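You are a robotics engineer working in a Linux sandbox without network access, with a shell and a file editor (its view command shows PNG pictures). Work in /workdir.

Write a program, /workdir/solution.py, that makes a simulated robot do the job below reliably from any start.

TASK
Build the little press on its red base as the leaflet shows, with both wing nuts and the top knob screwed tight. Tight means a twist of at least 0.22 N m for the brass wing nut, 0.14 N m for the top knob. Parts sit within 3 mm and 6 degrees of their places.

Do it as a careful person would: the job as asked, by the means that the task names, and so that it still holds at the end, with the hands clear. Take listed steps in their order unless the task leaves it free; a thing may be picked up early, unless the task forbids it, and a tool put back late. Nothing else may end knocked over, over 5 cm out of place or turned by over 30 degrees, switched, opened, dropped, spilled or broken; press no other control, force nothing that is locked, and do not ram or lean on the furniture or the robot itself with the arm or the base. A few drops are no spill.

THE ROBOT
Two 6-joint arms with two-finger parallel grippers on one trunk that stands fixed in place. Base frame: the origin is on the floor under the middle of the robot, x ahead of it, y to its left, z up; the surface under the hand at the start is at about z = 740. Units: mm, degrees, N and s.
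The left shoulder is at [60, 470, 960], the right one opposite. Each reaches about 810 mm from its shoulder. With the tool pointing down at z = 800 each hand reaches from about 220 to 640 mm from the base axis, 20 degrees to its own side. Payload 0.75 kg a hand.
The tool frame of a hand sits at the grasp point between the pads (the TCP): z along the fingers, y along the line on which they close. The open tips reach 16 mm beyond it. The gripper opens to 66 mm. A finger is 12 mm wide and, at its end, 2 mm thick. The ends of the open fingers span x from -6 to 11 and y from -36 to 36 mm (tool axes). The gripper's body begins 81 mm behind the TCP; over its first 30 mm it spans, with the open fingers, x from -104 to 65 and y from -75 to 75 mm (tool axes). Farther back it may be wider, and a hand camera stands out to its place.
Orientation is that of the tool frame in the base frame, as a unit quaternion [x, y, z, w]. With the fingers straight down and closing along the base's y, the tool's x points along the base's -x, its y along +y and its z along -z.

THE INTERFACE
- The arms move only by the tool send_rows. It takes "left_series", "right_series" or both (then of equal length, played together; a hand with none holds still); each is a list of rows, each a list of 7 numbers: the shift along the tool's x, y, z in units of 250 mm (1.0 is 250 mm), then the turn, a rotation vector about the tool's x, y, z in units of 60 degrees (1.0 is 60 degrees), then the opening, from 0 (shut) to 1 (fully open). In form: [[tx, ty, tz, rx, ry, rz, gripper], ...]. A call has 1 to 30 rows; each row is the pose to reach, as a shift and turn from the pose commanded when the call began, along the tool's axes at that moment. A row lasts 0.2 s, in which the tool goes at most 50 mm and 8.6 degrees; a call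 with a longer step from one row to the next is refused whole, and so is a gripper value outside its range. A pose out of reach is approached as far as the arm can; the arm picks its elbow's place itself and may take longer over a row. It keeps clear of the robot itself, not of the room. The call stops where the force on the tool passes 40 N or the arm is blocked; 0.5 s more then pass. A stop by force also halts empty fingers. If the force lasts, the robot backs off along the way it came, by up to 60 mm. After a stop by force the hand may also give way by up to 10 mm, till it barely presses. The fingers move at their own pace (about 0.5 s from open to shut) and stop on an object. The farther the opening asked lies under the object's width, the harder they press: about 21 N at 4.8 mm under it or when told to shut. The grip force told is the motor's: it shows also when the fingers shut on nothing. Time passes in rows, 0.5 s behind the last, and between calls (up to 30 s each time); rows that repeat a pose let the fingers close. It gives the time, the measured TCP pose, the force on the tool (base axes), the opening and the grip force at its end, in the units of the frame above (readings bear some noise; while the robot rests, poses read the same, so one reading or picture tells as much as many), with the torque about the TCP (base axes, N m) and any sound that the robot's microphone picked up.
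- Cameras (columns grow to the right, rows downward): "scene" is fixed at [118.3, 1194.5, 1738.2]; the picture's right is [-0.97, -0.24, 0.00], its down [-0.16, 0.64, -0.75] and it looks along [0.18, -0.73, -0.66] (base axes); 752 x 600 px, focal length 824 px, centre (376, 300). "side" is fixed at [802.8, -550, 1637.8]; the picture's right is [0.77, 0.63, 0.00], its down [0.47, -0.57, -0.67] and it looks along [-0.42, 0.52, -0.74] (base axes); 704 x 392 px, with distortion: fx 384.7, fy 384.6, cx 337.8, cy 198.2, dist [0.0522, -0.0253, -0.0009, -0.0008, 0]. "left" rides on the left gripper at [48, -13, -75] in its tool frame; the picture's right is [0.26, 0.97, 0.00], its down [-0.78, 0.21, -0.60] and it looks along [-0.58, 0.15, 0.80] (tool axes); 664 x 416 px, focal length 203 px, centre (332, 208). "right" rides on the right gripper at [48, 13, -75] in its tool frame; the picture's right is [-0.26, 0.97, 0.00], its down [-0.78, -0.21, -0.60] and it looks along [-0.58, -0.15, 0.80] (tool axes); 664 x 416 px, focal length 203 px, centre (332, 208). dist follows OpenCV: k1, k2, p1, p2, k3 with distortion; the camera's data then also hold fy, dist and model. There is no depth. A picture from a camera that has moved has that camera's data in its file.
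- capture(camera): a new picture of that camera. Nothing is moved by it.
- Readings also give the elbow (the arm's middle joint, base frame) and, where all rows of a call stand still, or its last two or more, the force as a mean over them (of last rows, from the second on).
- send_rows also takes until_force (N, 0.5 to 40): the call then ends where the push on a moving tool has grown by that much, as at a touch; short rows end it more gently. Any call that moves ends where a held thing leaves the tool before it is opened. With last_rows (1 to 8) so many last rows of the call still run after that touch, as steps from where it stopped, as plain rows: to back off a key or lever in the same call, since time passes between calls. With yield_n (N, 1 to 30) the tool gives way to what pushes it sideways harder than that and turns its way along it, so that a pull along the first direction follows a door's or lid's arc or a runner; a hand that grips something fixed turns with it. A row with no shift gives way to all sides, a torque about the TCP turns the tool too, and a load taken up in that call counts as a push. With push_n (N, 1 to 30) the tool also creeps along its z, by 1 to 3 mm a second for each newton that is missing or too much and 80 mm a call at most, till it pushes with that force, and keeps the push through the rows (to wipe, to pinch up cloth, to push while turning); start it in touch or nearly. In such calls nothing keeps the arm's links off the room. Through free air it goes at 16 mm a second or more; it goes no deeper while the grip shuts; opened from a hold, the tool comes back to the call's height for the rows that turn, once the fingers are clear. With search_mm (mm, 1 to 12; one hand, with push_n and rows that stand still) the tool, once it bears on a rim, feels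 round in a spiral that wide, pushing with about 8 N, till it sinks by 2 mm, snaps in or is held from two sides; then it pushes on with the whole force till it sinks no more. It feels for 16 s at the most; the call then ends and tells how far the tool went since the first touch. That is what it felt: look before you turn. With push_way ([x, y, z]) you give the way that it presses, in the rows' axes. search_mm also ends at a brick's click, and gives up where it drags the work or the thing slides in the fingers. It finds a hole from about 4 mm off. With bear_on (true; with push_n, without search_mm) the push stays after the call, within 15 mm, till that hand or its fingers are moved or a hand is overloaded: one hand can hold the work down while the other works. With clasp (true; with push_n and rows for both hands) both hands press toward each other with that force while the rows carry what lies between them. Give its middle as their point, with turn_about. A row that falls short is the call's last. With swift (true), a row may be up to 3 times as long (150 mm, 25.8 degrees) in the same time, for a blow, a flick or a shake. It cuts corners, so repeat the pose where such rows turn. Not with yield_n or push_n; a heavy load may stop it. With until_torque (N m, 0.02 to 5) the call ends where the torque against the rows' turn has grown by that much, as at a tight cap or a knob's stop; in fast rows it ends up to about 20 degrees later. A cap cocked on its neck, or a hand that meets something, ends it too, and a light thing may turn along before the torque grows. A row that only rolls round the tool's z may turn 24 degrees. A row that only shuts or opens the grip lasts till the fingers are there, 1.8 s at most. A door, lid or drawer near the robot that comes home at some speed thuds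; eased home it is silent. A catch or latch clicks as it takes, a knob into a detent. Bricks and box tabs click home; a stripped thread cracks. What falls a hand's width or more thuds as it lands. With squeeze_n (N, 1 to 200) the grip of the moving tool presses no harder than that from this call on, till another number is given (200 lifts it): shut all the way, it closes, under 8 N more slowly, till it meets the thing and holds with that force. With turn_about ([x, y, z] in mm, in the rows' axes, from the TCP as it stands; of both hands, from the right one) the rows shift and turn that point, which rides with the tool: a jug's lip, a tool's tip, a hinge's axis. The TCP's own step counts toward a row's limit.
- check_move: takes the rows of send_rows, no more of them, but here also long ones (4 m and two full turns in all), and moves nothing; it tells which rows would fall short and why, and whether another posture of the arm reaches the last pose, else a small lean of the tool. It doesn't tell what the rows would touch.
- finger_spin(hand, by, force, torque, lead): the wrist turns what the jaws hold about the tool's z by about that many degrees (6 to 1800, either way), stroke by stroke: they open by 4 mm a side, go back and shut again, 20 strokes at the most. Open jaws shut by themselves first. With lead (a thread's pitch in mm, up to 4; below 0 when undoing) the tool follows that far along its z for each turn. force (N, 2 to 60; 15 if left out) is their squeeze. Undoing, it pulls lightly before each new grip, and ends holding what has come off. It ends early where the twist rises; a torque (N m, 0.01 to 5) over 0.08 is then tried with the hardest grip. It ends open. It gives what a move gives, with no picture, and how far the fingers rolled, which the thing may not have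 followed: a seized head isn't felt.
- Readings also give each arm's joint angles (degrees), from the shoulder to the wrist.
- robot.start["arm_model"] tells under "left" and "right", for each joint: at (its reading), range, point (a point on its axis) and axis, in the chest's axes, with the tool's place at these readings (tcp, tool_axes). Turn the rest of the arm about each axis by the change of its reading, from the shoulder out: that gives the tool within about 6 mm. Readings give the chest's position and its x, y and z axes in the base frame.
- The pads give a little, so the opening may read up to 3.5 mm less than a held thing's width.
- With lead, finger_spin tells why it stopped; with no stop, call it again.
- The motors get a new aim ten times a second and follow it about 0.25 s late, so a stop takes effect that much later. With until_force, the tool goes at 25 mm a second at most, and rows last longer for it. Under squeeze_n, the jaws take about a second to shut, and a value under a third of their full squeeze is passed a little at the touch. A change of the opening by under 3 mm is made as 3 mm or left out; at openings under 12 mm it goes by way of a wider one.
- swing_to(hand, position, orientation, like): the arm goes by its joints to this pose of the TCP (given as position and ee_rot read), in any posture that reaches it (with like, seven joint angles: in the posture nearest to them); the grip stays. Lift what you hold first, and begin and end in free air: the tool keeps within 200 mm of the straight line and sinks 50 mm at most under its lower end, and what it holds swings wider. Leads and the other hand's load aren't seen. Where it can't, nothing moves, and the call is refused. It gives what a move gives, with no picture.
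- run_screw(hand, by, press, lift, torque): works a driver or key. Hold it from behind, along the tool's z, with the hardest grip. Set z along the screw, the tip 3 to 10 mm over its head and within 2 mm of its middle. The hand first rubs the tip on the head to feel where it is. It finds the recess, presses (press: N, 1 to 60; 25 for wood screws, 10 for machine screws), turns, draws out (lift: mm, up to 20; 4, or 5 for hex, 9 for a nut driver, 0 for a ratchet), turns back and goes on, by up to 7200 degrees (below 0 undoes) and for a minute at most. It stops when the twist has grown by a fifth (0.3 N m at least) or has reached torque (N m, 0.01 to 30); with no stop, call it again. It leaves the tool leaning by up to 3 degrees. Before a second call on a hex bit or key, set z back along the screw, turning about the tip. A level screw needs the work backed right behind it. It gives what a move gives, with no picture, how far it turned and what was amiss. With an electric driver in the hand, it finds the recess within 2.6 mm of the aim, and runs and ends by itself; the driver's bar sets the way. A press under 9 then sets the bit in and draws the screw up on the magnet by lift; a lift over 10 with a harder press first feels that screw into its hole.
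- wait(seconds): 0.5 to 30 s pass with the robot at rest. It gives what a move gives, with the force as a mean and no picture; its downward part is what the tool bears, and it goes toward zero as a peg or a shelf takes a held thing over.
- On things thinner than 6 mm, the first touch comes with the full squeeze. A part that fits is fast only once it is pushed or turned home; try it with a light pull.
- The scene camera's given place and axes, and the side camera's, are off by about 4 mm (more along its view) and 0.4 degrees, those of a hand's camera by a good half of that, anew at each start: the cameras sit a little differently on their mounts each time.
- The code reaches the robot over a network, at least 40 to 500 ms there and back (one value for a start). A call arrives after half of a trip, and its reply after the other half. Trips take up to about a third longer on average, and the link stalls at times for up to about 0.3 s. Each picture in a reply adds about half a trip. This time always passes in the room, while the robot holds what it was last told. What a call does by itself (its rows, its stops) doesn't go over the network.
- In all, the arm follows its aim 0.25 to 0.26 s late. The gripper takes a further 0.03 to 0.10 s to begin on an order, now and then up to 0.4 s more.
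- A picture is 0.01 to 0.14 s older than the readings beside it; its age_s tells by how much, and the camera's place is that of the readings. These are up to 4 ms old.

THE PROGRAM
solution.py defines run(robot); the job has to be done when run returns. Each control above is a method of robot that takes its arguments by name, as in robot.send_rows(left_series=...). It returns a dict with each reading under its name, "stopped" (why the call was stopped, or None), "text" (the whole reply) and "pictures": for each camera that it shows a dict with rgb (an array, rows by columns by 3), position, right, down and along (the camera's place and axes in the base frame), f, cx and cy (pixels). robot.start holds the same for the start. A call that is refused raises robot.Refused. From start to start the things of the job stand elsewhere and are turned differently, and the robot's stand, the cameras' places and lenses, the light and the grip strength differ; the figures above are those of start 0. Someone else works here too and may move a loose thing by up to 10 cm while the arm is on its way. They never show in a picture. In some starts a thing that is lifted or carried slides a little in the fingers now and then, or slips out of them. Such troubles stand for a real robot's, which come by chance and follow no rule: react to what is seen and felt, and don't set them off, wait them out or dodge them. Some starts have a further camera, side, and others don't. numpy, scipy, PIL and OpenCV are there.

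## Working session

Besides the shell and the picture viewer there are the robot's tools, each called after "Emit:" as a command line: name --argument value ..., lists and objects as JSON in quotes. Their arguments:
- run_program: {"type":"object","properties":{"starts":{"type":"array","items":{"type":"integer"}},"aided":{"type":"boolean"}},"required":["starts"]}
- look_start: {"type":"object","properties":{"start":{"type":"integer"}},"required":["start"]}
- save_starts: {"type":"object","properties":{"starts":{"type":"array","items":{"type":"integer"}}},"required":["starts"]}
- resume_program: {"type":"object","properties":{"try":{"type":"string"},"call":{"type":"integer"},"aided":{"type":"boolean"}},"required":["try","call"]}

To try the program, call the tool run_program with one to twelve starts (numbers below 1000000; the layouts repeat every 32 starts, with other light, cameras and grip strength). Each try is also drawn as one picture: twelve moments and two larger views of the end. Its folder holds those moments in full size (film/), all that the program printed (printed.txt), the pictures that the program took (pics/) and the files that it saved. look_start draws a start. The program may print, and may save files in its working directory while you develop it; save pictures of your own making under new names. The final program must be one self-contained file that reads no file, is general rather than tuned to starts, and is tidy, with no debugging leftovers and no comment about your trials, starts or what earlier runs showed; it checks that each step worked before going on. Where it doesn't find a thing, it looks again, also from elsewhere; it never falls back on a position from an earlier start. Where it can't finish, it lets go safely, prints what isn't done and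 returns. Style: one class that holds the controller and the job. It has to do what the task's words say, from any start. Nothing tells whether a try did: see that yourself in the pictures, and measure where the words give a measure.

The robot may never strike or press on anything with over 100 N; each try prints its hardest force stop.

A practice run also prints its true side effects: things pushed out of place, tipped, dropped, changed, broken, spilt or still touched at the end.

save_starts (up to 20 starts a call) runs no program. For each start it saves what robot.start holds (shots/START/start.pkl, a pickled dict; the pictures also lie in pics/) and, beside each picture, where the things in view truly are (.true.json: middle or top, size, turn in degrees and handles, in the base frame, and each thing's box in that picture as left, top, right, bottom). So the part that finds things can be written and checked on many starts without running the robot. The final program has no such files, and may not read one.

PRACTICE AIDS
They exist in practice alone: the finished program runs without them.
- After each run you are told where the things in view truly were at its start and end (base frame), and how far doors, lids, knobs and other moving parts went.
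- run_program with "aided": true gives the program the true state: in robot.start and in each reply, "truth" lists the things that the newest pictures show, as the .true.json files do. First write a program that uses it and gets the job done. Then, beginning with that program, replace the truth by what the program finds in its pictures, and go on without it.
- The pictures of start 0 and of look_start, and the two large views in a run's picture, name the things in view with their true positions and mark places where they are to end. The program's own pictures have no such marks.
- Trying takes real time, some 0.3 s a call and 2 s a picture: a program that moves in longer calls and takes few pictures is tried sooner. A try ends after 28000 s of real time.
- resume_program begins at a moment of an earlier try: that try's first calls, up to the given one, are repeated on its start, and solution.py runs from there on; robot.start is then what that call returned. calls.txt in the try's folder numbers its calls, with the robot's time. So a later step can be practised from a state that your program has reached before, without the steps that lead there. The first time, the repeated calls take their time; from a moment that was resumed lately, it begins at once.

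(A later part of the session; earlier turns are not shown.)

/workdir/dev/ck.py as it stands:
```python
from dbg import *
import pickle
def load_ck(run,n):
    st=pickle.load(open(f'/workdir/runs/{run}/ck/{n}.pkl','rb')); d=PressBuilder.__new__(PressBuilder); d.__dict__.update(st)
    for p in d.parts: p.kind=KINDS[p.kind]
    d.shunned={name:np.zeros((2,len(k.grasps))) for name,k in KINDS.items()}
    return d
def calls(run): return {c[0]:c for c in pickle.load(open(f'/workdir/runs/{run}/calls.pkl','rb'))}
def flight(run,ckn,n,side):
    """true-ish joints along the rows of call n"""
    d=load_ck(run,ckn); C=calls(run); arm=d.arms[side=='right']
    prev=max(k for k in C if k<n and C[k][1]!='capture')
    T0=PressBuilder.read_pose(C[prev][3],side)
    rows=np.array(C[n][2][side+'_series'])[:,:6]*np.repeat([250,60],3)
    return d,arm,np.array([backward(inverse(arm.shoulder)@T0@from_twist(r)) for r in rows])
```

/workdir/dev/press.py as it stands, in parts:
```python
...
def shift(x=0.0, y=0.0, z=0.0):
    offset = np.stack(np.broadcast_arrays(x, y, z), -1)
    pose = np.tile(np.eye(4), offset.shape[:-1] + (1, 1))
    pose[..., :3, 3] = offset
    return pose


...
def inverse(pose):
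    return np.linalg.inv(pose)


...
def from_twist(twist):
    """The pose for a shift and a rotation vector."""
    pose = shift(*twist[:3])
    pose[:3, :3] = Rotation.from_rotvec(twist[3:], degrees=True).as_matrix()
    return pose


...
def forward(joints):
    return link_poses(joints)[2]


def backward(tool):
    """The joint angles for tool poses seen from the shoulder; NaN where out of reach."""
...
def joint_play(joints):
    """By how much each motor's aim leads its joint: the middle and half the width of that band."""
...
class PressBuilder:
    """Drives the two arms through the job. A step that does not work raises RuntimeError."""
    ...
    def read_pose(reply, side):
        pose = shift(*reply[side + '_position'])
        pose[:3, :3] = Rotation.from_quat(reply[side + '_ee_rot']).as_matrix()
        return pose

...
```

```bash
cd /workdir/dev; cat src/10_head.py src/40_room.py; cat devrun.py; cat t72.py; cat lg.sh; cat t61.py t66.py
```

```text
"""Builds the little press on its red base.

Each arm is calibrated against the base with its hand camera. Every part is found
by its colours, measured by fitting a model of it to the edges in a picture, carried
(by way of the table where one grip cannot do it) and guided home by sight.
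Lengths are in mm and angles in degrees; a pose is a 4 x 4 matrix.
"""
from contextlib import suppress
from functools import cache
from itertools import islice, pairwise
from types import SimpleNamespace

import cv2
import numpy as np
from scipy.optimize import least_squares
from scipy.spatial import ConvexHull, cKDTree
from scipy.spatial.transform import Rotation

X, Y, Z = range(3)
TABLE_Z = 740.0


# ------------------------------------------------------------------ poses

def shift(x=0.0, y=0.0, z=0.0):
    offset = np.stack(np.broadcast_arrays(x, y, z), -1)
    pose = np.tile(np.eye(4), offset.shape[:-1] + (1, 1))
    pose[..., :3, 3] = offset
    return pose


def turn(axis, degrees):
    angle = np.radians(degrees)
    i, j = (axis + 1) % 3, (axis + 2) % 3
    pose = np.tile(np.eye(4), np.shape(angle) + (1, 1))
    pose[..., i, i] = pose[..., j, j] = np.cos(angle)
    pose[..., j, i] = np.sin(angle)
    pose[..., i, j] = -np.sin(angle)
    return pose


def inverse(pose):
    return np.linalg.inv(pose)


def apply(pose, points):
    return np.asarray(points, float) @ np.swapaxes(pose[..., :3, :3], -1, -2) + (
        pose[:3, 3] if pose.ndim == 2 else pose[..., None, :3, 3])


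def from_twist(twist):
    """The pose for a shift and a rotation vector."""
    pose = shift(*twist[:3])
    pose[:3, :3] = Rotation.from_rotvec(twist[3:], degrees=True).as_matrix()
    return pose


def to_twist(pose):
    spin = Rotation.from_matrix(pose[..., :3, :3]).as_rotvec(degrees=True)
    return np.concatenate([pose[..., :3, 3], spin], -1)


def from_axes(position, axes):
    pose = shift(*position)
    pose[:3, :3] = Rotation.from_matrix(np.transpose(axes)).as_matrix()
    return pose


def carry_over(pose):
    """The matrix that takes twists from the frame at pose into the frame it is given in."""
    axes = pose[:3, :3]
    lever = np.radians(np.cross(pose[:3, 3], axes.T).T)
    return np.block([[axes, lever], [np.zeros((3, 3)), axes]])


def spread(*sigmas):
    return np.diag(np.square(np.array(sigmas, float)))


def yaw_of(pose):
    return np.degrees(np.arctan2(pose[1, 0], pose[0, 0]))


def tilt_of(pose):
    return np.degrees(np.arccos(np.clip(pose[..., 2, 2], -1, 1)))


def wrap(degrees, period=360):
    return (degrees + period / 2) % period - period / 2


def ramp(value, low, high):
    return np.clip((value - low) / (high - low), 0, 1)


# ------------------------------------------------------------------ the arms

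DOWN = turn(Y, 180)
UPPER_ARM = shift(60, 0, 300)
FOREARM = shift(z=300)
HAND = shift(z=200)
FULL_GAP = 66.0
FINGERTIP = np.array([3.6, 0.0, 16.0])
CAMERA = np.array([48.0, 0.0, -75.0])
JOINT_LOW = np.array([-120, -95, 31, -120, 14, -170])
JOINT_HIGH = np.array([120, 64.5, 165, 120, 121, 170])
MOST_STRAIN = 13.3


def link_poses(joints):
    """Upper arm, forearm and tool, seen from the shoulder."""
    waist, shoulder, elbow, twist, pitch, roll = np.moveaxis(joints, -1, 0)
    upper = turn(Z, waist) @ turn(Y, shoulder)
    fore = upper @ UPPER_ARM @ turn(Y, elbow)
    return upper, fore, fore @ FOREARM @ turn(Z, twist) @ turn(Y, pitch) @ turn(Z, roll) @ HAND


def forward(joints):
    return link_poses(joints)[2]


def backward(tool):
    """The joint angles for tool poses seen from the shoulder; NaN where out of reach."""
    x, y, z = np.moveaxis((tool @ inverse(HAND))[..., :3, 3], -1, 0)
    upper, fore = np.linalg.norm(UPPER_ARM[:3, 3]), FOREARM[2, 3]
    span = np.sqrt(x * x + y * y + z * z)
    line = np.degrees(np.arctan2(np.hypot(x, y), z))
    with np.errstate(invalid='ignore'):
        above = np.degrees(np.arccos((upper ** 2 + span ** 2 - fore ** 2) / (2 * upper * span)))
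        below = np.degrees(np.arccos((fore ** 2 + span ** 2 - upper ** 2) / (2 * fore * span)))
    waist = np.degrees(np.arctan2(y, x))
    shoulder = line - above - np.degrees(np.arctan2(UPPER_ARM[0, 3], UPPER_ARM[2, 3]))
    wrist = turn(Y, -line - below) @ turn(Z, -waist) @ tool
    twist = np.degrees(np.arctan2(wrist[..., 1, 2], wrist[..., 0, 2]))
    roll = np.degrees(np.arctan2(wrist[..., 2, 1], -wrist[..., 2, 0]))
    return np.stack([waist, shoulder, line + below - shoulder, twist, tilt_of(wrist), roll], -1)


def room_in_joints(joints):
    """Degrees left to the nearest joint limit; below zero where the posture is not to be had."""
    room = np.minimum(joints - JOINT_LOW, JOINT_HIGH - joints).min(-1)
    return np.nan_to_num(room, nan=-99.0)


def joint_play(joints):
    """By how much each motor's aim leads its joint: the middle and half the width of that band."""
    upper, fore, tool = link_poses(joints)
    elbow, wrist = fore[:3, 3], (fore @ FOREARM)[:3, 3]
    weights = [(0.7 * elbow, 7.8), ((elbow + wrist) / 2, 9.8), (0.6 * wrist + 0.4 * tool[:3, 3], 9.8)]
    pitch_axis = (fore @ turn(Z, joints[3]))[:3, Y]
    hinges = [(0, np.zeros(3), upper[:3, Y]), (1, elbow, upper[:3, Y]),
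              (2, wrist, fore[:3, Z]), (2, wrist, pitch_axis)]
    load = np.zeros(6)
    load[1:5] = [sum(np.cross(at - pivot, (0, 0, -weight)) @ axis for at, weight in weights[first:]) / 1000
                 for first, pivot, axis in hinges]
    middle = -np.array([0, 0.12, 0.11, 0.9, 0.3, 0]) * load
    half = np.array([0.13, 0.15, 0.1, 0.13, 0.25, 0.12]) + np.array([0, 0.07, 0.1, 0.3, 0.1, 0]) * np.abs(load)
    return middle, half


def strain(joints, load):
    """The torque, in N m, that the arm's weight and a load at the tool put on the shoulder."""
    _, fore, tool = link_poses(joints)
    elbow, wrist, tip = (np.hypot(pose[..., X, 3], pose[..., Y, 3]) for pose in (fore, fore @ FOREARM, tool))
    return (10.4 * elbow + 10.8 * wrist + (3.9 + load) * tip) / 1000


def in_turns(path):
    """The postures after the first of a path on which shoulder and elbow take turns to draw a stretched arm in.

    Together their friction would read as a force at the tool, and stop it.
    """
    for start, end in pairwise(path):
        for low, high in pairwise(np.linspace(start, end, int(abs(end[2] - start[2]) / 6) + 2)):
            if high[1] < low[1] and low[2] - 1 < high[2] and low[2] < 56:
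                for shoulder, elbow, like in ((low[1], low[2] - .6, low), (high[1] - .5, low[2] - 1, high),
                                              (high[1], low[2] - 1, high)):
                    wrist = forward(np.r_[like[0], shoulder, elbow, like[3:]]) @ inverse(HAND)
                    wrist[:3, :3] = forward(like)[:3, :3]
                    yield backward(wrist @ HAND)
            yield high


def paced(start, aim, stride, slow):
    """The motors' aims for the rows from start to aim: slower at both ends, and where the arm is stretched."""
    fine = np.linspace(start, aim, 61)
    poses = forward(fine)
    steps = np.linalg.norm(to_twist(inverse(poses[:-1]) @ poses[1:]).reshape(-1, 2, 3), axis=2)
    needs = (steps / (stride, 22 if np.allclose(aim[:5], start[:5]) else 8)).max(1)
    bends = np.abs(np.diff(fine[:, 2])) / np.interp(fine[1:, 2], (30, 60, 90), (1.5, 4, 12))
    clock = np.r_[0, np.cumsum(slow * np.maximum(needs, bends) + 1e-6)]
    ticks = np.linspace(0, clock[-1], int(clock[-1]) + 2)[1:]
    if len(ticks) > 2:
        ticks = np.sort(np.r_[ticks, ticks[0] / 3, ticks[-1] - ticks[0] / 3])
    return [start + (aim - start) * share for share in np.interp(ticks, clock, np.linspace(0, 1, 61))]


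# ------------------------------------------------------------------ room to move

MAP_CORNER, MAP_CELL, MAP_SIZE = np.array([100, -900]), 2, (450, 900)
MARGINS = np.array([0, 2, 4, 6, 8, 10, 12, 14, 16, 18, 22, 26, 32])
THICK = 10
ROBOT_STAND = [box(0, 175, -680, 680, 0, 835), rod(95, 0, 1000, x=60, y=470), rod(95, 0, 1000, x=60, y=-470)]


def height_map(bodies):
    """For each of the margins, the height above which a point keeps that far from all bodies."""
    heights = np.full(MAP_SIZE, TABLE_Z - 7, np.float32)
    pieces = ROBOT_STAND + [apply(pose, piece) for shape, pose in bodies for piece in shape.pieces]
    for corners in sorted(pieces, key=lambda corners: corners[:, 2].max()):
        cells = ((corners[:, :2] - MAP_CORNER) / MAP_CELL)[:, ::-1]
        cv2.fillConvexPoly(heights, cv2.convexHull((cells * 16).round().astype(np.int32)),
                           float(corners[:, 2].max()), shift=4)
    heights, layers = heights.round().astype(np.int16), []
    for step in range(MARGINS[-1] // MAP_CELL + 1):
        if step * MAP_CELL in MARGINS:
            layers.append(heights.ravel() + step * MAP_CELL)
        element = cv2.MORPH_RECT if step % 5 in (1, 3) else cv2.MORPH_CROSS
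        heights = cv2.dilate(heights, cv2.getStructuringElement(element, (3, 3)))
    return np.array(layers)


def clearance(layers, poses, points):
    """How far the points keep from the bodies, in each of the poses; -2 if they meet one."""
    rows = (shift(*MAP_CELL / 2 - MAP_CORNER) @ poses)[:, :3] / [[MAP_CELL], [MAP_CELL], [1]]
    places = rows.reshape(-1, 4).astype(np.float32) @ np.insert(points, 3, 1, 1).T.astype(np.float32)
    x, y, z = places.astype(np.int32).reshape(len(poses), 3, -1).transpose(1, 0, 2)
    cells = x * MAP_SIZE[1] + y
    near = z < layers[-1].take(cells, mode='clip')
    clear = np.full(cells.shape, len(MARGINS), np.int8)
    clear[near] = (z[near] >= layers.take(cells[near], 1, mode='clip')).sum(0, dtype=np.int8)
    return np.r_[-2, MARGINS][clear.min(1)]


def thinned(points, step):
    return points[np.unique((points / step).round(), axis=0, return_index=True)[1]]


def thick_points(*bounds):
    """Points whose balls of radius THICK cover the surface of a box."""
    bounds = np.reshape(bounds, (3, 2)) + (THICK, -THICK)
    axes = [np.linspace(low, high, int(np.ceil((high - low) / (1.5 * THICK))) + 1) for low, high in bounds]
    points = np.stack(np.meshgrid(*axes), -1).reshape(-1, 3)
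    return points[(points[:, :, None] == bounds).any((1, 2))]


ONE_FINGER = make_shape(finger_pieces(0)[:2], 5).points
ONE_FINGER = np.vstack([thinned(ONE_FINGER, 6), box(-1.25, 8.5, 0, 1.6, 16, 16)[::2]])
HAND_BODY = np.vstack([thick_points(-48, 23, -79, 79, -105, -72), thick_points(13, 69, -30, 30, -99, -64),
                       thick_points(-114, -38, -26, 26, -138, -88), thick_points(-40, 36, -36, 36, -235, -110)])
FOREARM_BODY = thick_points(22, 42, -42, 42, 50, 340)


def finger_points(gap):
    finger = ONE_FINGER + (0, gap / 2, 0)
    return np.vstack([finger, finger * (1, -1, 1)])


def arm_clearance(arm, joints, points, layers):
    """The clearance of forearm, hand and the points that ride with the tool, for each posture."""
    _, fore, tool = arm.stand @ np.array(link_poses(joints + arm.offsets))
    body = np.minimum(clearance(layers, tool, HAND_BODY), clearance(layers, fore, FOREARM_BODY))
    return np.minimum(clearance(layers, tool, points), body - THICK)


def tool_pose(arm, joints=None):
    return arm.stand @ forward((arm.joints if joints is None else joints) + arm.offsets)


def joints_for(arm, tool):
    return backward(inverse(arm.stand) @ tool) - arm.offsets


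def straight(arm, start, goal):
    """The postures along a straight line between two tool poses."""
    way, spin = goal[:3, 3] - start[:3, 3], to_twist(inverse(start) @ goal)[3:]
    count = int(max(np.linalg.norm(way) / 25, np.linalg.norm(spin) / 7)) + 1
    poses = [shift(*way * k) @ start @ from_twist(np.r_[0, 0, 0, spin * k]) for k in np.arange(1, count + 1) / count]
    path = joints_for(arm, np.array(poses))
    if room_in_joints(path).min() < -14:
        raise RuntimeError('out of reach')
    return path


def find_path(arm, goal, points, layers):
    """Postures that lead from where the arm is to the goal posture through free air, or None."""
    def near(joints):
        tool = tool_pose(arm, joints)
        inward = (arm.shoulder[:3, 3] - tool[:3, 3]) * (1, 1, 0)
        inward /= np.linalg.norm(inward)
        tools = [shift(*inward * back + (0, 0, up)) @ tool for up in (25, 60, 110, 170) for back in (0, 50, 130)]
        drawn_in = [(joints[0], *posture, joints[5]) for posture in ((-20, 105, 0, 90), (-5, 85, 0, 65))]
        postures = np.vstack([joints_for(arm, np.array(tools)), drawn_in])
        return [joints, *postures[room_in_joints(postures) > -7]]

    def length(a, b):
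        return np.linalg.norm((a - b) * (9, 9, 7, 4, 4, 1.5))

    @cache
    def cost(a, b):
        span = length(nodes[a], nodes[b])
        postures = np.linspace(nodes[a], nodes[b], int(span / 12) + 2)
        clear = arm_clearance(arm, postures[1:], points, layers)
        steps, tools = np.diff(tool_pose(arm, postures)[:, :3, 3], axis=0), tool_pose(arm, postures[1:])
        sideways = np.hypot(*steps[:, :2].T) / (np.linalg.norm(steps, axis=1) + 1e-6)
        aside = np.min([np.linalg.norm(tools[:, :2, 3] - end[:2, 3], axis=1) for end in ends], 0)
        low = np.maximum(TABLE_Z + 100 - apply(tools, points)[..., 2].min(1), 0) * (aside > 60)
        awkward = np.square(22 - clear) / 8 + 60 * sideways * ramp(clear, 14, 4) + low / 15 + 1e3 * (clear < 0)
        if arm.held:
            awkward += np.square(np.maximum(min(map(tilt_of, ends)) - tilt_of(tools), 0) / 12)
            awkward += np.maximum(tools[:, 2, 3] - TABLE_Z - 220, 0) / 60
        return span + 60 * (span > 0) + span * awkward.mean()

    ends = tool_pose(arm), tool_pose(arm, goal)
    nodes = near(arm.joints)
    middle = len(nodes)
    nodes += near(goal)
    routes = [(0, a, b, middle) for a in range(middle) for b in range(middle, len(nodes))]
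    best, least = None, np.inf
    for span, route in sorted((sum(length(nodes[a], nodes[b]) for a, b in pairwise(route)), route) for route in routes):
        if span >= least:
            break
        total = 0
        for a, b in pairwise(route):
            total += cost(a, b) if total < least else 0
        if total < least:
            best, least = route, total
    return [nodes[b] for a, b in pairwise(best) if a != b] if least < 4e4 else None


import os
os.environ['OMP_NUM_THREADS']='1'; os.environ['OPENBLAS_NUM_THREADS']='1'
from dbg import *
import copy, traceback, sys, resource
cv2.setNumThreads(1)
class Proxy:
    def __init__(s,robot): s.r=robot; s.n=0; s.start=robot.start; s.Refused=robot.Refused; s.truth=robot.start.get('truth'); s.last=robot.start; s.t=0; s.calls=[]; s.log=print
    def __getattr__(s,name):
        f=getattr(s.r,name)
        def call(**kw):
            r=f(**kw); s.n+=1
            if r.get('truth'): s.truth=r['truth']
            if 'time_s' in r: s.t=r['time_s']
            if name!='capture': s.last=r
            s.calls.append((s.n,name,kw,{k:v for k,v in r.items() if k not in('pictures','text') and (k!='truth' or not s.calls or v!=s.seen)})); s.seen=r.get('truth')
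            if r.get('stopped'): s.log('STOPPED',r['stopped'][:110])
            odd=[l for l in r.get('text','').split('\n') if l and not l.startswith(('time_s','left','right','chest','stopped','truth','stops so far'))]
            if odd and name!='capture': s.log('TEXT',str(odd)[:200])
            return r
        return call
def short(T): return '[%.1f %.1f %.1f y%.0f t%.0f]'%(*T[:3,3],yaw_of(T),tilt_of(T))
def traced(name,show=lambda s,*a,**k:''):
    def method(s,*a,**k):
        s.say('>',name,show(s,*a,**k)); s.depth+=1
        try: r=getattr(PressBuilder,name)(s,*a,**k)
        except RuntimeError as e: s.say('!!',name,e); raise
        finally: s.depth-=1
        if isinstance(r,(bool,float,np.floating)): s.say('<',name,r if isinstance(r,bool) else round(float(r),2))
        return r
    return method
class Dev(PressBuilder):
    skip=(); limit=1e9
    def __init__(s,robot,resume=None,**options):
        p=Proxy(robot); s.robot=p; s.depth=0; s.trace=None; p.log=s.say; os.makedirs('views',exist_ok=True); os.makedirs('ck',exist_ok=True)
        if resume:
            st=pickle.load(open(f'/workdir/runs/{resume}.pkl','rb')); p.n=st.pop('n'); s.__dict__.update(st); s.depth=0
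            for part in s.parts: part.kind=KINDS[part.kind]; part.contrast=getattr(part,'contrast',0.)
            s.shunned={name:np.zeros((2,len(k.grasps))) for name,k in KINDS.items()}
            for a in s.arms: a.plan=None
        else: super().__init__(p)
        s.resumed=bool(resume); s.__dict__.update(options)
    def say(s,*a):
        with open('log.txt','a') as f: print('%d %.0fs'%(s.robot.n,s.robot.t),' '*s.depth,*a,file=f)
    def checkpoint(s):
        if any(a.held for a in s.arms): return
        kinds=[p.kind for p in s.parts]; plans=[a.plan for a in s.arms]; replies=[a.reply for a in s.arms]
        for p in s.parts: p.kind=p.kind.name
        for a in s.arms: a.plan=None; a.reply={k:v for k,v in a.reply.items() if k not in('pictures','truth')}
        st={k:v for k,v in s.__dict__.items() if k not in('robot','trace')}; st['n']=s.robot.n
        pickle.dump(st,open(f'ck/{s.robot.n}.pkl','wb'))
        for p,k in zip(s.parts,kinds): p.kind=k
        for a,p,r in zip(s.arms,plans,replies): a.plan=p; a.reply=r
    def keep(s,view):
        arm=view.arm
        if not hasattr(view,'png'): view.png=cv2.imencode('.png',view.rgb)[1],cv2.imencode('.png',view.hidden)[1]
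        d=dict(rgb=view.png[0],hidden=view.png[1],focal=view.focal,centre=view.centre,size=view.size,pose=view.pose,white=view.white,fits=view.fits,
               bodies=[('base',s.base)]*(s.base is not None)+[(p.kind.name,p.pose) for p in s.parts],truth=view.truth,leaflet=s.leaflet,side=None)
        if arm: d.update(side=arm.side,gap=arm.gap,mount=arm.mount,joints=arm.joints,tool=tool_pose(arm),held=arm.held and arm.held.kind.name,grip=arm.grip)
        pickle.dump(d,open('views/%04d.pkl'%view.n,'wb'))
    def look(s,arm):
        v=super().look(arm); v.n=s.robot.n; v.arm=arm; v.fits=[]; v.truth=s.robot.truth; s.keep(v); return v
    def fixed_view(s,camera):
        v=super().fixed_view(camera); v.n=s.robot.n; v.arm=None; v.fits=[]; v.truth=s.robot.truth; s.keep(v); return v
    def set_right(s,views):
        out=super().set_right(views)
        for v in out: s.keep(v)
        if len(out)<len(views): s.say('fixed views dropped',len(views)-len(out))
        return out
    def survey(s,k):
        views=super().survey(k); s.say('SURVEY',k,[v.n for v in views]); return views
    def tell(s,name,pose):
        c=[t for t in s.robot.truth or [] if NAMES.get(t['name'])==name]
        if not c: return ''
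        t=min(c,key=lambda t:np.linalg.norm(true_pose(t)[:3,3]-pose[:3,3]))
        return 'true %s y%d t%d z%s'%(np.array(t['centre']).astype(int),t['yaw'],t['tilt'],np.array(t['foot_top_z']).astype(int))
    def take_stock(s):
        t0=time.process_time(); before=list(s.parts); traced('take_stock')(s)
        s.say('stock cpu %.0f'%(time.process_time()-t0),len(s.parts),'parts; leaflet',short(s.leaflet))
        for p in s.parts:
            if all(p is not o for o in before): s.say('   new',p.kind.name,short(p.pose),s.tell(p.kind.name,p.pose))
    def measure(s,view,part,*a):
        before=part.pose; f=super().measure(view,part,*a)
        view.fits.append((part.kind.name,before,f.pose,f.quality)); s.keep(view)
        s.say('fit',part.kind.name,'q%.2f w%d'%(f.quality,f.weight),short(f.pose),'moved',to_twist(inverse(before)@f.pose).round(1),s.tell(part.kind.name,f.pose))
        return f
    def measure_lying(s,arm,part,reach):
        super().measure_lying(arm,part,reach); s.say('lies',short(part.pose),'contrast %.2f'%part.contrast)
    def measure_held(s,arm,*a):
        super().measure_held(arm,*a); s.say('in hand',to_twist(shift(*-PAD)@arm.grip@arm.plan.grasp@shift(*PAD)).round(1))
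    def sight_base(s,arm,view):
        before=view.pose; n=len(arm.sightings); f=super().sight_base(arm,view)
        view.fits.append(('base',s.base,f.pose,f.quality)); s.keep(view)
        s.say('base',arm.side,'q%.2f w%d'%(f.quality,f.weight),'pred',to_twist(inverse(s.base)@f.pose).round(1),len(arm.sightings)>n)
        return f
    def base_error(s,view,others):
        e=super().base_error(view,others); view.fits.append(('base',s.base,e@s.base,0)); s.keep(view); s.say('base error',to_twist(inverse(s.base)@e@s.base).round(1)); return e
    def sight_seat(s,view,part,place,rise=0):
        r=super().sight_seat(view,part,place,rise); f=fit_seated(view,part.kind,view.fits[-1][2]@inverse(s.base)@place,rise,s.bodies(part))
        view.fits.append((part.kind.name,place,f.pose,f.quality)); s.keep(view)
        s.say('seat',part.kind.name,r,'q%.2f w%d'%(f.quality,f.weight),to_twist(inverse(place)@f.pose).round(1),s.tell(part.kind.name,place)); return r
    def settle(s,arm,goal,within,below,point=FINGERTIP):
        s.trace=(goal,point,[])
        try: return super().settle(arm,goal,within,below,point)
        finally: t=s.trace; s.trace=None; s.say('settle',' '.join(t[2]),s.miss(arm,goal,point)[1].round(1),'elbow %d'%arm.joints[2])
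    def lower(s,arm,goal,point,*a,**k):
        s.trace=(goal,point,[])
        try: return super().lower(arm,goal,point,*a,**k)
        finally: t=s.trace; s.trace=None; s.say('lower',' '.join(t[2]),s.miss(arm,goal,point)[1].round(1))
    def slide(s,arm,*a,**k):
        super().slide(arm,*a,**k)
        if s.trace: s.trace[2].append('S(%.1f %.1f %.1f)'%(*-s.miss(arm,*s.trace[:2])[0],))
    def nudge(s,arm,*a,**k):
        super().nudge(arm,*a,**k)
        if s.trace: s.trace[2].append('(%.1f %.1f %.1f|%.0f)'%(*-s.miss(arm,*s.trace[:2])[0],arm.reply[arm.side+'_contact_force'][2]))
    def draw_near(s,arm):
        q=arm.joints; T=tool_pose(arm); super().draw_near(arm)
        if arm.joints is not q: s.say('drawn',(tool_pose(arm)-T)[:3,3].round(),'G %.1f -> %.1f'%(strain(q,3.5),strain(arm.joints,3.5)),np.round(arm.reply[arm.side+'_contact_force']),s.tell('beam',arm.held.pose))
    def wiggle(s,arm,*a,**k):
        z=tool_pose(arm)[2,3]; super().wiggle(arm,*a,**k); s.say('wiggle sank %.1f'%(z-tool_pose(arm)[2,3]))
    def set_gap(s,arm,gap,**kw):
        super().set_gap(arm,gap,**kw); s.say('gap',round(gap,1),'->',arm.gap,'force',arm.reply[arm.side+'_grasp_force'])
    def turn_wrist(s,arm,roll,*a,**k):
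        r=super().turn_wrist(arm,roll,*a,**k)
        s.say('roll %.1f -> %.1f twist %.2f gap %.1f'%(roll,arm.joints[5],s.twist(arm),arm.gap),'F',np.round(arm.reply[arm.side+'_contact_force']).astype(int),'off',(-s.miss(arm,s.goal,ON_AXIS)[0]).round(1),s.tell(s.screwing.kind.name,s.screwing.pose)[5:]); return r
    def take_over(s,*a):
        s.goal=super().take_over(*a); return s.goal
    def driver_pose(s,part,*a):
        s.screwing=part; r=super().driver_pose(part,*a); s.say('driver',r[1].side,'lean',r[0]); return r
    def undone(s): return [k for k in super().undone() if k.name not in s.skip]
    def get_bearings(s):
        if s.resumed: return
        super().get_bearings(); s.say('BASE',s.base[:2,3].round(1))
        for a in s.arms: s.say(a.side,'errors',a.errors.round(1))
    def advance(s,kind):
        if s.robot.t>s.limit: raise TimeoutError
        s.checkpoint(); s.t0=time.process_time(); s.say('ADVANCE',kind.name); super().advance(kind)
    pick_up=traced('pick_up',lambda s,p:'%s %s cost %.1f seat %s lean %d %d w%.0f %s -> %s cpu %.0f'%(p.part.kind.name,p.arm.side,p.cost,p.seat,180-tilt_of(p.part.pose@p.grasp),180-tilt_of(p.target@p.grasp),p.width,short(p.part.pose),short(p.target),time.process_time()-s.t0))
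    for _n in 'tell_ends relay fit_in catch_thread screw_down tighten withdraw put_aside'.split(): locals()[_n]=traced(_n)
    def finish(s):
        s.say('END undone',[k.name for k in s.undone()])
        pickle.dump(s.robot.calls,open('calls.pkl','wb')); s.say('cpu %.0f s, %d MB'%(time.process_time(),resource.getrusage(0).ru_maxrss/1024))
def guarded(d,f=lambda d:d.run()):
    try: f(d)
    except Exception: traceback.print_exc(file=sys.stdout)
    d.finish()
def start_number(): return int(os.getcwd().split('start')[-1])
import glob,re,os,numpy as np
for f in sorted(glob.glob('/workdir/runs/025_start*/log.txt')):
    cur=None; out=[]
    for l in open(f):
        m=re.search(r'driver (\w+) lean ([\d.]+)',l)
        if m: cur=dict(side=m[1][0],lean=float(m[2]),a=[],b=[],c=[],e=0,set=[],nut=True); out.append(cur); continue
        if cur is None: continue
        if 'ADVANCE' in l: cur=None; continue
        m=re.search(r'settle (.*)\[.*elbow (\d+)',l)
        if m:
            cur['e']=int(m[2]); z=re.findall(r'\(\S+ \S+ ([-\d.]+)',m[1]); cur['set']+= [float(z[-1])] if z else []
        m=re.search(r'roll ([-\d.]+) -> ([-\d.]+) twist \S+ gap ([\d.]+) .*off \[(.*?)\]',l)
        if m:
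            off=np.array(m[4].split(),float); gap=float(m[3]); roll=float(m[1])
            if gap>50: cur['a'].append(off)
            elif roll==105: cur['c'].append(off)
            elif roll<=-60: cur['b'].append(off)
    for c in out:
        if len(c['c'])>5:
            g=lambda k:'%s±%.1f'%(np.median(c[k],0).round(1),np.std(np.array(c[k])[:,2]))
            print(f.split('/')[3][-2:],c['side'],'lean',c['lean'],'e',c['e'],'n',len(c['c']),'settles',len(c['set']),'at %.1f'%np.median(c['set']),'| closed',g('b'),'| end',g('c'),'| back',g('a'))
#!/bin/bash
# lg.sh run from to [regex]
f=/workdir/runs/$1/log.txt; [ -f $f ] || f=/workdir/runs/$1/printed.txt
awk -v a=$2 -v b=$3 '{n=$1+0; if (n>0) c=n; if (c>=a && c<=b) print}' $f | grep -v "stops so far" | grep -E "${4:-.}" | sed 's/  */ /g' | cut -c1-${W:-210}
from ck import *
import sys
run=sys.argv[1]; C=calls(run); side=sys.argv[4]
sh=shift(60,470*(1 if side=='left' else -1),960)
for n in range(int(sys.argv[2]),int(sys.argv[3])):
    _,name,kw,r=C[n]
    if name=='capture' or side+'_series' not in kw: continue
    T=PressBuilder.read_pose(r,side); q=backward(inverse(sh)@T); F=np.array(r[side+'_contact_force']); M=np.array(r[side+'_ft_torque'])
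    up,fo,to=sh@np.array(link_poses(q)); wr=(fo@FOREARM)[:3,3]; pa=(fo@turn(Z,q[3]))[:3,Y]
    tau=[(M+np.cross((T[:3,3]-p)/1000,F))@a for p,a in ((sh[:3,3],np.array([0,0,1])),(sh[:3,3],up[:3,Y]),(fo[:3,3],up[:3,Y]),(wr,fo[:3,Z]),(wr,pa))]
    print(n,len(kw[side+'_series']),q.round(1),'F',F.round(),'|%d|'%np.linalg.norm(F),'tau',np.round(tau,1),(r['stopped'] or '')[:18], T[:3,3].round())
from ck import *
import sys
run=sys.argv[1]; C=calls(run); side=sys.argv[4]
sh=shift(60,470*(1 if side=='left' else -1),960)
aim=None
first=int(sys.argv[2])
# track the commanded pose from the last stop before
for n in sorted(C):
    _,name,kw,r=C[n]
    if name=='capture' or side+'_series' not in kw: continue
    T=inverse(sh)@PressBuilder.read_pose(r,side); q=backward(T)
    if aim is None: aim=forward(q+joint_play(q)[0]); continue
    rows=np.array(kw[side+'_series'])[:,:6]*np.repeat([250,60],3)
    A=np.array([aim@from_twist(x) for x in rows]); Q=backward(A)
    if first<=n<int(sys.argv[3]):
        k=len(rows)
        if r['stopped']: k=int(r['stopped'].split('row ')[1].split()[0])
        print(n,'from',backward(aim)[[1,2,4]].round(1),' '.join('%.1f/%.1f/%.1f'%tuple(x[[1,2,4]]) for x in Q[:k+1][-12:]),'=>',q[[1,2,4]].round(1),np.round(r[side+'_contact_force']),'STOP' if r['stopped'] else '')
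    aim=T if r['stopped'] else A[-1]
```

```bash
cd /workdir/dev; python t72.py; grep -n "driver" ../runs/025_start48/log.txt | head; W=170 ./lg.sh 025_start48 0 5000 'driver|roll|settle|tighten|!!' | grep -A42 -m1 "lean 14"
```

```text
34 l lean 0.0 e 48 n 13 settles 10 at 0.6 | closed [ 1.  -0.4  1. ]±1.5 | end [-0.9 -1.   1.7]±1.2 | back [-0.6 -1.4  1.7]±0.9
34 r lean 0.0 e 50 n 13 settles 12 at 0.6 | closed [0.6 0.5 2.1]±1.3 | end [ 1.1 -1.8  2.7]±1.4 | back [ 2.3 -1.4  2.9]±1.8
39 l lean 0.0 e 50 n 13 settles 12 at 0.4 | closed [1.8 0.3 1.4]±1.6 | end [-1.2 -1.6  1.4]±1.8 | back [ 0.6 -1.6  1.7]±2.1
39 r lean 0.0 e 50 n 13 settles 10 at -0.5 | closed [ 0.4  1.4 -0.7]±1.2 | end [ 1.1 -1.1 -0.1]±1.4 | back [ 1.9 -0.1  0.5]±1.5
44 l lean 12.0 e 39 n 13 settles 9 at -1.0 | closed [ 1.8  0.1 -0.8]±1.8 | end [-1.3 -1.   0.1]±2.0 | back [-0.7 -1.1  1.2]±2.1
45 l lean 0.0 e 65 n 13 settles 13 at 1.7 | closed [ 1.4 -0.4  2.4]±0.8 | end [-2.2 -2.4  2.8]±1.2 | back [ 0.2 -2.4  3.6]±1.1
45 r lean 0.0 e 66 n 13 settles 11 at 1.2 | closed [0.1 1.1 2.3]±0.7 | end [ 1.2 -0.7  2.5]±0.8 | back [1.6 0.3 3.3]±0.8
46 r lean 6.0 e 40 n 13 settles 5 at -1.3 | closed [-0.8  0.8 -0.1]±2.6 | end [-0.7 -0.3  0.2]±2.5 | back [-0.4 -0.9 -1.8]±2.4
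46 l lean 4.0 e 40 n 13 settles 10 at -0.2 | closed [0.4 0.6 2. ]±1.6 | end [-1.3 -0.3  3.3]±2.8 | back [-0.9 -0.9  1.8]±2.6
48 r lean 14.0 e 38 n 29 settles 25 at 0.7 | closed [1.2 1.6 4.4]±2.3 | end [ 3.7 -3.5  8. ]±4.2 | back [ 3.  -0.6 14. ]±6.2
48 r lean 14.0 e 37 n 10 settles 7 at 0.3 | closed [ 2.5 -3.6  1.5]±2.9 | end [ 6.8 -4.2  9. ]±3.9 | back [ 8.1 -4.8 20.1]±7.5
49 l lean 0.0 e 76 n 13 settles 10 at 1.1 | closed [1.3 0.4 1.6]±1.2 | end [-1.7 -1.9  1.8]±0.9 | back [-0.4 -0.3  2. ]±0.9
49 r lean 0.0 e 51 n 13 settles 14 at 0.6 | closed [0.3 1.6 5. ]±1.0 | end [ 3.2 -1.9  3.8]±1.5 | back [2.4 0.4 7.6]±2.3
50 l lean 0.0 e 45 n 13 settles 14 at 0.9 | closed [ 1.6 -0.1  2.2]±1.9 | end [-1.6 -2.   2.2]±1.7 | back [-0.4 -1.7  3.2]±1.5
50 r lean 0.0 e 49 n 13 settles 11 at 0.4 | closed [0.1 1.7 2.3]±1.3 | end [ 2.  -1.5  1.6]±2.0 | back [ 1.7 -0.3  3. ]±2.1
51 r lean 0.0 e 46 n 13 settles 13 at 1.3 | closed [0.  1.2 3. ]±1.5 | end [ 1.2 -1.3  2.4]±1.2 | back [ 1.4 -1.   4.3]±1.5
51 l lean 0.0 e 77 n 13 settles 12 at 1.9 | closed [1.2 0.  2.4]±0.7 | end [-1.4 -1.6  2.6]±0.6 | back [-0.6 -0.9  3. ]±0.6
395:612 1085s   driver right lean 14.0
584:903 1538s   driver right lean 14.0
612 1085s driver right lean 14.0
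620 1098s settle (-0.7 -2.6 0.1|-2) (1.7 -0.3 0.1|3) (1.9 0.2 -1.1|3) (-1.3 0.8 -1.7|-1) (0.1 0.1 -1.6|2) [-0.5 -0. 0.2] elbow 39
622 1100s roll -60.7 -> -60.6 twist -0.02 gap 54.9 F [9 8 3] off [1.5 1.8 7.5] [510 -38 905] y106 t0 z[893 916]
623 1100s settle (0.5 0.6 1.2|2) [-0.6 0. -0.2] elbow 38
625 1103s roll -60.7 -> -61.0 twist 0.02 gap 25.9 F [-10 -10 -4] off [1.1 1.1 4.4] [510 -38 905] y106 t0 z[893 916]
626 1106s roll 105.0 -> 104.5 twist 0.08 gap 26.2 F [-10 -11 -4] off [ 4.9 -3.4 5.8] [510 -38 904] y-8 t0 z[893 916]
627 1106s roll 96.5 -> 96.7 twist 0.01 gap 26.1 F [12 10 3] off [ 4.8 -1.4 5.9] [510 -38 904] y-8 t0 z[893 916]
629 1111s roll -125.5 -> -125.5 twist -0.01 gap 56.1 F [-4 -4 1] off [ 5.5 1.2 15.2] [510 -38 904] y-8 t0 z[893 916]
632 1114s settle S(-0.7 -0.3 5.0) (-0.3 0.3 4.3|4) (-0.5 -0.1 0.6|3) [ 0.4 -0.1 -0.1] elbow 37
634 1117s roll -70.0 -> -70.7 twist 0.07 gap 26.2 F [-3 -3 -1] off [1.4 1.7 7.5] [510 -38 904] y-11 t0 z[893 916]
635 1120s roll 105.0 -> 104.6 twist 0.08 gap 27.3 F [-6 -8 -1] off [ 4.4 -3.7 8.9] [510 -38 904] y176 t0 z[892 915]
636 1121s roll 96.6 -> 96.8 twist 0.01 gap 26.8 F [-15 -17 -6] off [ 3.7 -1.8 9.3] [510 -38 904] y176 t0 z[892 915]
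638 1126s roll -125.4 -> -125.3 twist 0.01 gap 55.9 F [-4 -4 -2] off [ 4.4 -0.2 14. ] [510 -38 904] y176 t0 z[892 915]
645 1134s settle S(1.4 -0.1 6.8) (1.3 0.2 4.1|2) (-0.8 -0.2 -3.8|0) S(0.2 1.1 8.7) (-0.0 0.7 2.7|-3) (0.2 0.7 2.6|2) (0.2 -0.6 -0.0|1) [0. 0. 0.3] elbow 38
647 1137s roll -70.0 -> -70.4 twist 0.06 gap 26.2 F [10 10 5] off [1.4 1.6 7.2] [510 -38 904] y169 t0 z[892 915]
648 1141s roll 105.0 -> 104.3 twist 0.09 gap 26.4 F [-12 -13 -2] off [ 4.5 -3.7 8.2] [510 -38 903] y-5 t0 z[892 915]
649 1142s roll 96.3 -> 96.4 twist 0.03 gap 26.1 F [7 6 4] off [ 3.6 -1.8 8.4] [510 -38 903] y-5 t0 z[892 915]
651 1146s roll -125.7 -> -125.6 twist -0.04 gap 56.1 F [-12 -11 -4] off [ 5.1 -1. 15.7] [510 -38 903] y-5 t0 z[892 915]
653 1148s settle S(0.4 1.0 9.8) (-1.3 0.3 2.2|3) [ 0.3 -0.3 -0.1] elbow 37
655 1151s roll -70.0 -> -70.5 twist 0.05 gap 26.4 F [16 14 3] off [-1.7 2.6 2.9] [510 -38 903] y-12 t0 z[892 915]
656 1154s roll 105.0 -> 104.6 twist 0.11 gap 26.4 F [10 8 4] off [ 3.4 -3.5 8. ] [510 -38 903] y176 t0 z[891 914]
657 1155s roll 96.6 -> 96.9 twist 0.04 gap 26.1 F [5 4 3] off [ 2. -1.8 7.9] [510 -38 903] y175 t0 z[891 914]
659 1160s roll -125.4 -> -125.2 twist -0.01 gap 56.1 F [5 4 2] off [ 3. -0. 14.8] [510 -38 903] y175 t0 z[891 914]
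661 1162s settle S(2.2 -0.4 9.4) (-0.1 0.5 2.4|2) [-0.2 -0.3 -0. ] elbow 37
663 1165s roll -70.0 -> -70.4 twist 0.03 gap 26.4 F [6 5 2] off [-0.8 2. 6.2] [510 -38 902] y169 t0 z[891 914]
664 1168s roll 105.0 -> 104.7 twist 0.02 gap 26.6 F [11 8 3] off [ 4.1 -3.6 6.4] [510 -38 902] y-5 t0 z[890 913]
665 1168s roll 96.7 -> 97.1 twist -0.00 gap 26.1 F [-12 -12 -3] off [ 2. -1.6 5.4] [510 -38 902] y-5 t0 z[890 913]
667 1173s roll -125.3 -> -125.2 twist -0.04 gap 56.1 F [-16 -15 -4] off [ 2. -0.5 11.5] [510 -38 902] y-5 t0 z[890 913]
669 1175s settle (1.2 -0.3 4.9|5) (1.3 0.0 -0.7|3) [-0.5 -0.3 0.1] elbow 37
671 1178s roll -70.0 -> -70.7 twist 0.11 gap 26.4 F [5 4 2] off [1.5 1.7 5.3] [510 -38 902] y-11 t0 z[890 913]
672 1181s roll 105.0 -> 104.3 twist 0.04 gap 26.6 F [-7 -8 -3] off [ 4.1 -3.5 3.2] [510 -38 901] y173 t0 z[890 913]
673 1182s roll 96.3 -> 96.5 twist 0.01 gap 26.2 F [-12 -11 -4] off [ 2. -1.4 3.3] [510 -38 901] y173 t0 z[890 913]
675 1187s roll -125.7 -> -125.4 twist -0.01 gap 56.2 F [ 1 1 -2] off [ 1.9 -1. 2.9] [510 -38 901] y173 t0 z[890 913]
677 1189s settle (0.9 -1.1 3.2|-3) (0.7 1.0 0.7|3) [-1.2 -0.2 0. ] elbow 39
679 1192s roll -70.0 -> -70.4 twist 0.05 gap 26.6 F [7 5 3] off [1.2 1.7 5. ] [510 -38 901] y169 t0 z[890 913]
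680 1194s roll 105.0 -> 104.5 twist 0.06 gap 26.6 F [5 4 3] off [ 5.5 -4. 5.4] [510 -38 901] y-5 t0 z[889 912]
681 1196s roll 96.5 -> 96.8 twist 0.01 gap 26.2 F [-13 -13 -3] off [ 3.4 -2.1 5.7] [510 -38 901] y-6 t0 z[889 912]
683 1200s roll -125.5 -> -125.3 twist 0.01 gap 56.2 F [17 16 2] off [ 1.9 -0.8 2.4] [510 -38 901] y-6 t0 z[889 912]
685 1202s settle (1.4 -1.3 2.3|-3) (0.3 -0.2 0.2|2) [-1.6 -0.7 -0. ] elbow 39
687 1205s roll -70.0 -> -70.3 twist 0.10 gap 26.6 F [5 6 3] off [0.2 1.9 6.3] [510 -38 901] y-11 t0 z[889 912]
688 1208s roll 105.0 -> 104.4 twist 0.07 gap 26.4 F [12 9 4] off [ 4.6 -3.7 4.4] [510 -38 900] y173 t0 z[888 912]
689 1208s roll 96.4 -> 96.7 twist -0.01 gap 26.2 F [-5 -6 -2] off [ 1.9 -1.5 4.7] [510 -38 900] y173 t0 z[889 912]
691 1213s roll -125.6 -> -124.9 twist -0.01 gap 56.2 F [-10 -10 -3] off [ 1.9 -1. 8. ] [510 -38 900] y173 t0 z[889 912]
```

```bash
cd /workdir/dev; cat > t73.py <<'E'
from ck import *
import sys
run=sys.argv[1]; C=calls(run); side=sys.argv[4]
sh=shift(60,470*(1 if side=='left' else -1),960)
aim=None
first=int(sys.argv[2])
for n in sorted(C):
    _,name,kw,r=C[n]
    if name=='capture' or side+'_series' not in kw: continue
    T=inverse(sh)@PressBuilder.read_pose(r,side); q=backward(T)
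    if aim is None: aim=forward(q+joint_play(q)[0]); continue
    rows=np.array(kw[side+'_series'])[:,:6]*np.repeat([250,60],3)
    A=np.array([aim@from_twist(x) for x in rows]); Q=backward(A)
    if first<=n<int(sys.argv[3]):
        m,h=joint_play(q)
        print(n,len(rows),'q',q[[1,2,4,5]].round(2),'side',((Q[-1]-q-m)/h)[[1,2,4]].round(1),'z %.1f'%T[2,3],np.round(r[side+'_contact_force']),'STOP' if r['stopped'] else '')
    aim=T if r['stopped'] else A[-1]
E
python t73.py 025_start48 620 660 right; echo; grep -n "driver" ../runs/025_start49/log.txt
```

```text
620 1 q [ 50.36  39.14  75.31 -60.18] side [ 2.1 -0.1  2.6] z -45.2 [3. 1. 2.] 
621 1 q [ 50.23  37.93  75.94 -60.21] side [1.7 1.2 0. ] z -36.9 [-15. -14.  -4.] 
622 1 q [ 50.34  37.83  75.95 -60.55] side [ 1.5  1.4 -0. ] z -37.5 [9. 8. 3.] 
623 1 q [ 50.47  38.68  75.54 -61.06] side [1.3 1.5 0.1] z -43.8 [11. 10.  2.] 
624 1 q [ 50.29  38.21  75.83 -60.96] side [ 1.7 -0.1  1.3] z -39.2 [-11. -11.  -4.] 
625 2 q [ 50.31  38.45  75.57 -60.95] side [ 1.7 -0.5  2.3] z -40.6 [-10. -10.  -4.] 
626 10 q [ 50.29  38.21  75.94 104.53] side [ 1.7 -0.1  0.9] z -39.3 [-10. -11.  -4.] 
627 1 q [50.33 38.17 75.6  96.7 ] side [ 1.7 -0.   2.2] z -39.1 [12. 10.  3.] 
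628 1 q [50.3  36.73 76.45 96.62] side [ 1.6  1.5 -0.7] z -30.7 [-15. -15.  -3.] 
629 13 q [  50.45   36.3    76.64 -125.45] side [ 1.4  2.3 -1.4] z -29.8 [-4. -4.  1.] 
630 1 q [  51.1    36.65   77.73 -125.5 ] side [2.3 0.1 2.7] z -40.1 [-0. -1.  2.] 
631 1 q [  51.12   36.76   77.43 -125.47] side [2.2 1.2 0.8] z -40.8 [3. 2. 4.] 
632 1 q [  51.16   37.38   76.94 -125.51] side [2.1 1.2 0.6] z -44.5 [-2. -3.  3.] 
633 1 q [  51.18   35.92   77.72 -125.45] side [ 1.4  1.6 -0.7] z -36.5 [-1. -1.  1.] 
634 6 q [ 51.27  35.96  77.51 -70.7 ] side [1.3 1.6 0. ] z -37.6 [-3. -3. -1.] 
635 10 q [ 50.85  36.47  77.57 104.62] side [ 1.8  0.7 -0.2] z -36.2 [-6. -8. -1.] 
636 1 q [50.86 36.42 77.4  96.76] side [1.8 0.8 0.5] z -35.8 [-15. -17.  -6.] 
637 1 q [50.83 35.51 77.97 96.57] side [1.5 0.5 0.1] z -30.4 [-11. -10.  -5.] 
638 13 q [  50.99   35.33   77.91 -125.28] side [1.3 0.9 0.4] z -31.0 [-4. -4. -2.] 
639 1 q [  50.95   36.68   77.26 -125.51] side [ 1.  -0.   2.3] z -38.3 [19. 18.  2.] 
640 1 q [  50.94   37.22   76.73 -125.5 ] side [0.8 0.8 1.8] z -41.0 [18. 18.  2.] 
641 1 q [  50.97   38.57   75.91 -125.53] side [ 0.7 -0.7  3.9] z -48.9 [23. 20.  0.] 
642 7 q [  50.78   36.64   77.36 -125.52] side [ 0.7 -0.   2.4] z -36.3 [22. 20.  2.] 
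643 1 q [  50.75   37.83   76.37 -125.56] side [0.5 0.2 2.5] z -42.3 [ 9.  8. -3.] 
644 1 q [  50.82   37.72   76.41 -125.5 ] side [0.4 1.1 1.4] z -42.5 [22. 20.  2.] 
645 1 q [  50.67   38.47   75.99 -125.04] side [0.5 0.4 2.3] z -45.1 [23. 21.  1.] 
646 1 q [  50.56   37.91   76.33 -125.1 ] side [1.6 0.2 1.5] z -40.7 [-12. -11.  -4.] 
647 6 q [ 50.5   37.58  76.19 -70.37] side [1.6 0.8 2. ] z -37.9 [10. 10.  5.] 
648 10 q [ 50.43  37.46  76.75 104.26] side [ 1.7  1.  -0.1] z -36.9 [-12. -13.  -2.] 
649 1 q [50.43 37.44 76.57 96.41] side [1.7 1.  0.6] z -36.7 [7. 6. 4.] 
650 1 q [50.38 37.48 76.63 96.24] side [ 1.6 -1.   2.6] z -36.4 [-6. -8. -5.] 
651 13 q [  50.4    36.21   77.25 -125.56] side [1.5 1.2 0.4] z -29.4 [-12. -11.  -4.] 
652 1 q [  50.76   36.51   77.46 -125.73] side [2.6 0.5 3.2] z -35.3 [ 0. -0.  3.] 
653 1 q [  51.15   37.07   77.33 -125.7 ] side [ 2.   1.9 -0. ] z -42.9 [2. 2. 3.] 
654 1 q [  51.25   36.43   77.87 -125.79] side [1.4 0.4 0.9] z -40.5 [-6. -5. -2.] 
655 6 q [ 51.29  36.73  77.23 -70.47] side [ 1.4 -0.2  3.3] z -42.2 [16. 14.  3.] 
656 10 q [ 51.08  36.16  77.99 104.58] side [1.6 0.8 0.5] z -37.1 [10.  8.  4.] 
657 1 q [51.08 36.19 77.92 96.87] side [1.6 0.8 0.8] z -37.2 [5. 4. 3.] 
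658 1 q [50.91 36.07 77.84 96.88] side [ 1.7 -0.7  3.4] z -34.6 [-11. -11.  -5.] 
659 13 q [  51.15   34.82   78.59 -125.17] side [1.5 1.5 0.6] z -30.2 [5. 4. 2.] 

256:355 547s   driver left lean 0.0
429:602 899s   driver right lean 0.0
558:795 1149s   driver left lean 0.0
```

```bash
cd /workdir/dev; python - <<'E'
import glob,re,numpy as np
for f in sorted(glob.glob('/workdir/runs/025_start*/log.txt')):
    L=open(f).read().split('\n'); lean=None
    for i,l in enumerate(L):
        m=re.search(r'driver (\w+) lean ([\d.]+)',l)
        if m: lean=m[1][0]+m[2]
        if '> tighten' in l:
            out=[]
            for j in [i-3,i-2,i-1]+list(range(i+1,len(L))):
                if '< tighten' in L[j]: res=L[j].split()[-1]; break
                m=re.search(r'roll ([-\d.]+) -> ([-\d.]+) twist (\S+) gap ([\d.]+) .*off \[(.*?)\]',L[j])
                if m: out.append('%.0f|%s'%(float(m[5].split()[2]),m[3].replace('0.','.')))
                if j==i-1: out.append('::')
            if 'gap 26' in L[i+1] or 1: print(f.split('/')[3][-2:],lean,L[i].split()[0],' '.join(out[:14]),res)
E
```

```text
34 l0.0 544 -1|.13 2|-.05 :: 2|.03 2|.07 3|.24 3|.58 True
34 r0.0 709 2|.01 4|.05 :: 5|.03 6|.02 7|.04 7|.06 8|.04 8|.40 8|.80 True
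34 r14.0 913 14|-.06 :: 2|.04 2|.11 2|.13 2|.10 1|.16 2|.14 2|.10 2|.14 2|.12 2|.15 2|.16 2|.14 False
34 r14.0 951 -1|-.01 :: -1|.38 True
39 l0.0 532 2|.11 5|-.00 :: 7|.02 7|.04 8|.05 8|.17 8|.54 True
39 r0.0 690 0|.09 3|-.01 :: 5|.05 9|.03 8|.08 8|.05 8|.20 8|.50 True
39 l14.0 886 -4|-.03 :: -1|.23 -1|.27 -1|.34 True
44 l12.0 526 -2|.12 -0|.03 :: 0|.10 0|.40 0|.55 True
45 l0.0 501 3|.11 6|-.01 :: 7|-.01 8|-.02 8|.02 8|.07 8|.26 8|.68 True
45 r0.0 725 3|.03 4|.03 :: 5|.01 6|.16 6|.46 True
45 l8.0 879 -1|.04 :: -1|.23 -1|.34 True
46 r6.0 698 5|.13 8|-.01 :: 11|.07 11|.14 11|.46 True
46 l4.0 861 4|.02 11|.02 :: 11|.05 11|.03 11|.07 11|.19 11|.49 True
46 l24.0 1114 2|-.03 :: 2|.12 2|.12 2|.17 2|.16 2|.23 2|.20 2|.17 2|.18 2|.16 3|.12 3|.21 3|.19 True
48 r14.0 728 4|.04 12|.06 :: 13|.02 12|.01 14|.03 16|-.03 17|-.01 14|-.01 17|.00 False
48 r14.0 747 5|.05 9|-.01 :: 10|.01 10|.07 9|.03 9|.09 12|.04 14|.03 12|.01 False
48 r14.0 770 4|.01 12|.05 :: 13|.02 13|.02 13|.01 17|.07 17|.02 17|.00 16|.04 False
48 r14.0 789 1|.02 13|-.01 :: 15|-.01 14|.07 15|-.01 15|-.05 16|.08 16|.01 15|.06 False
48 r14.0 807 3|.01 10|.01 :: 12|-.04 13|.06 13|.06 16|.01 16|.01 15|-.02 15|.02 False
48 r14.0 913 1|.00 6|.02 :: 10|.02 11|.02 12|.02 16|-.03 15|-.01 15|.05 16|-.00 False
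48 r14.0 943 2|.05 2|-.01 :: 7|.05 7|.06 9|-.02 10|-.00 10|.06 10|.05 12|.07 False
48 r14.0 986 5|.04 9|.05 :: 10|.01 11|.01 10|.04 10|.01 12|.05 12|.05 13|.08 False
48 r14.0 1005 7|.06 3|.05 :: 3|.37 3|.21 2|.36 2|.28 2|.51 True
49 l0.0 454 1|.05 2|-.00 :: 3|.07 3|.11 3|.45 True
49 r0.0 719 4|.01 8|.02 :: 8|.10 8|.07 8|.05 8|.15 8|.48 True
49 l0.0 836 0|-.06 :: -1|.20 -1|.19 -1|.27 -1|.27 -1|.33 True
50 l0.0 586 4|.06 6|.04 :: 8|.02 8|.07 8|.11 8|.19 8|.59 True
50 r0.0 748 3|.10 7|-.00 :: 7|.05 8|.24 8|.52 True
50 r14.0 933 8|-.03 :: 6|.11 6|.02 6|.09 6|.03 6|.13 6|.15 6|.12 7|.20 6|.21 7|.35 True
51 r0.0 484 0|.04 3|-.01 :: 5|.02 6|.01 6|.00 6|.04 6|.14 6|.55 True
51 l0.0 725 2|.09 3|-.01 :: 5|.07 5|.05 5|.40 5|.64 True
51 l0.0 851 3|-.05 :: 2|.19 2|.23 2|.25 2|.28 2|.29 True
```

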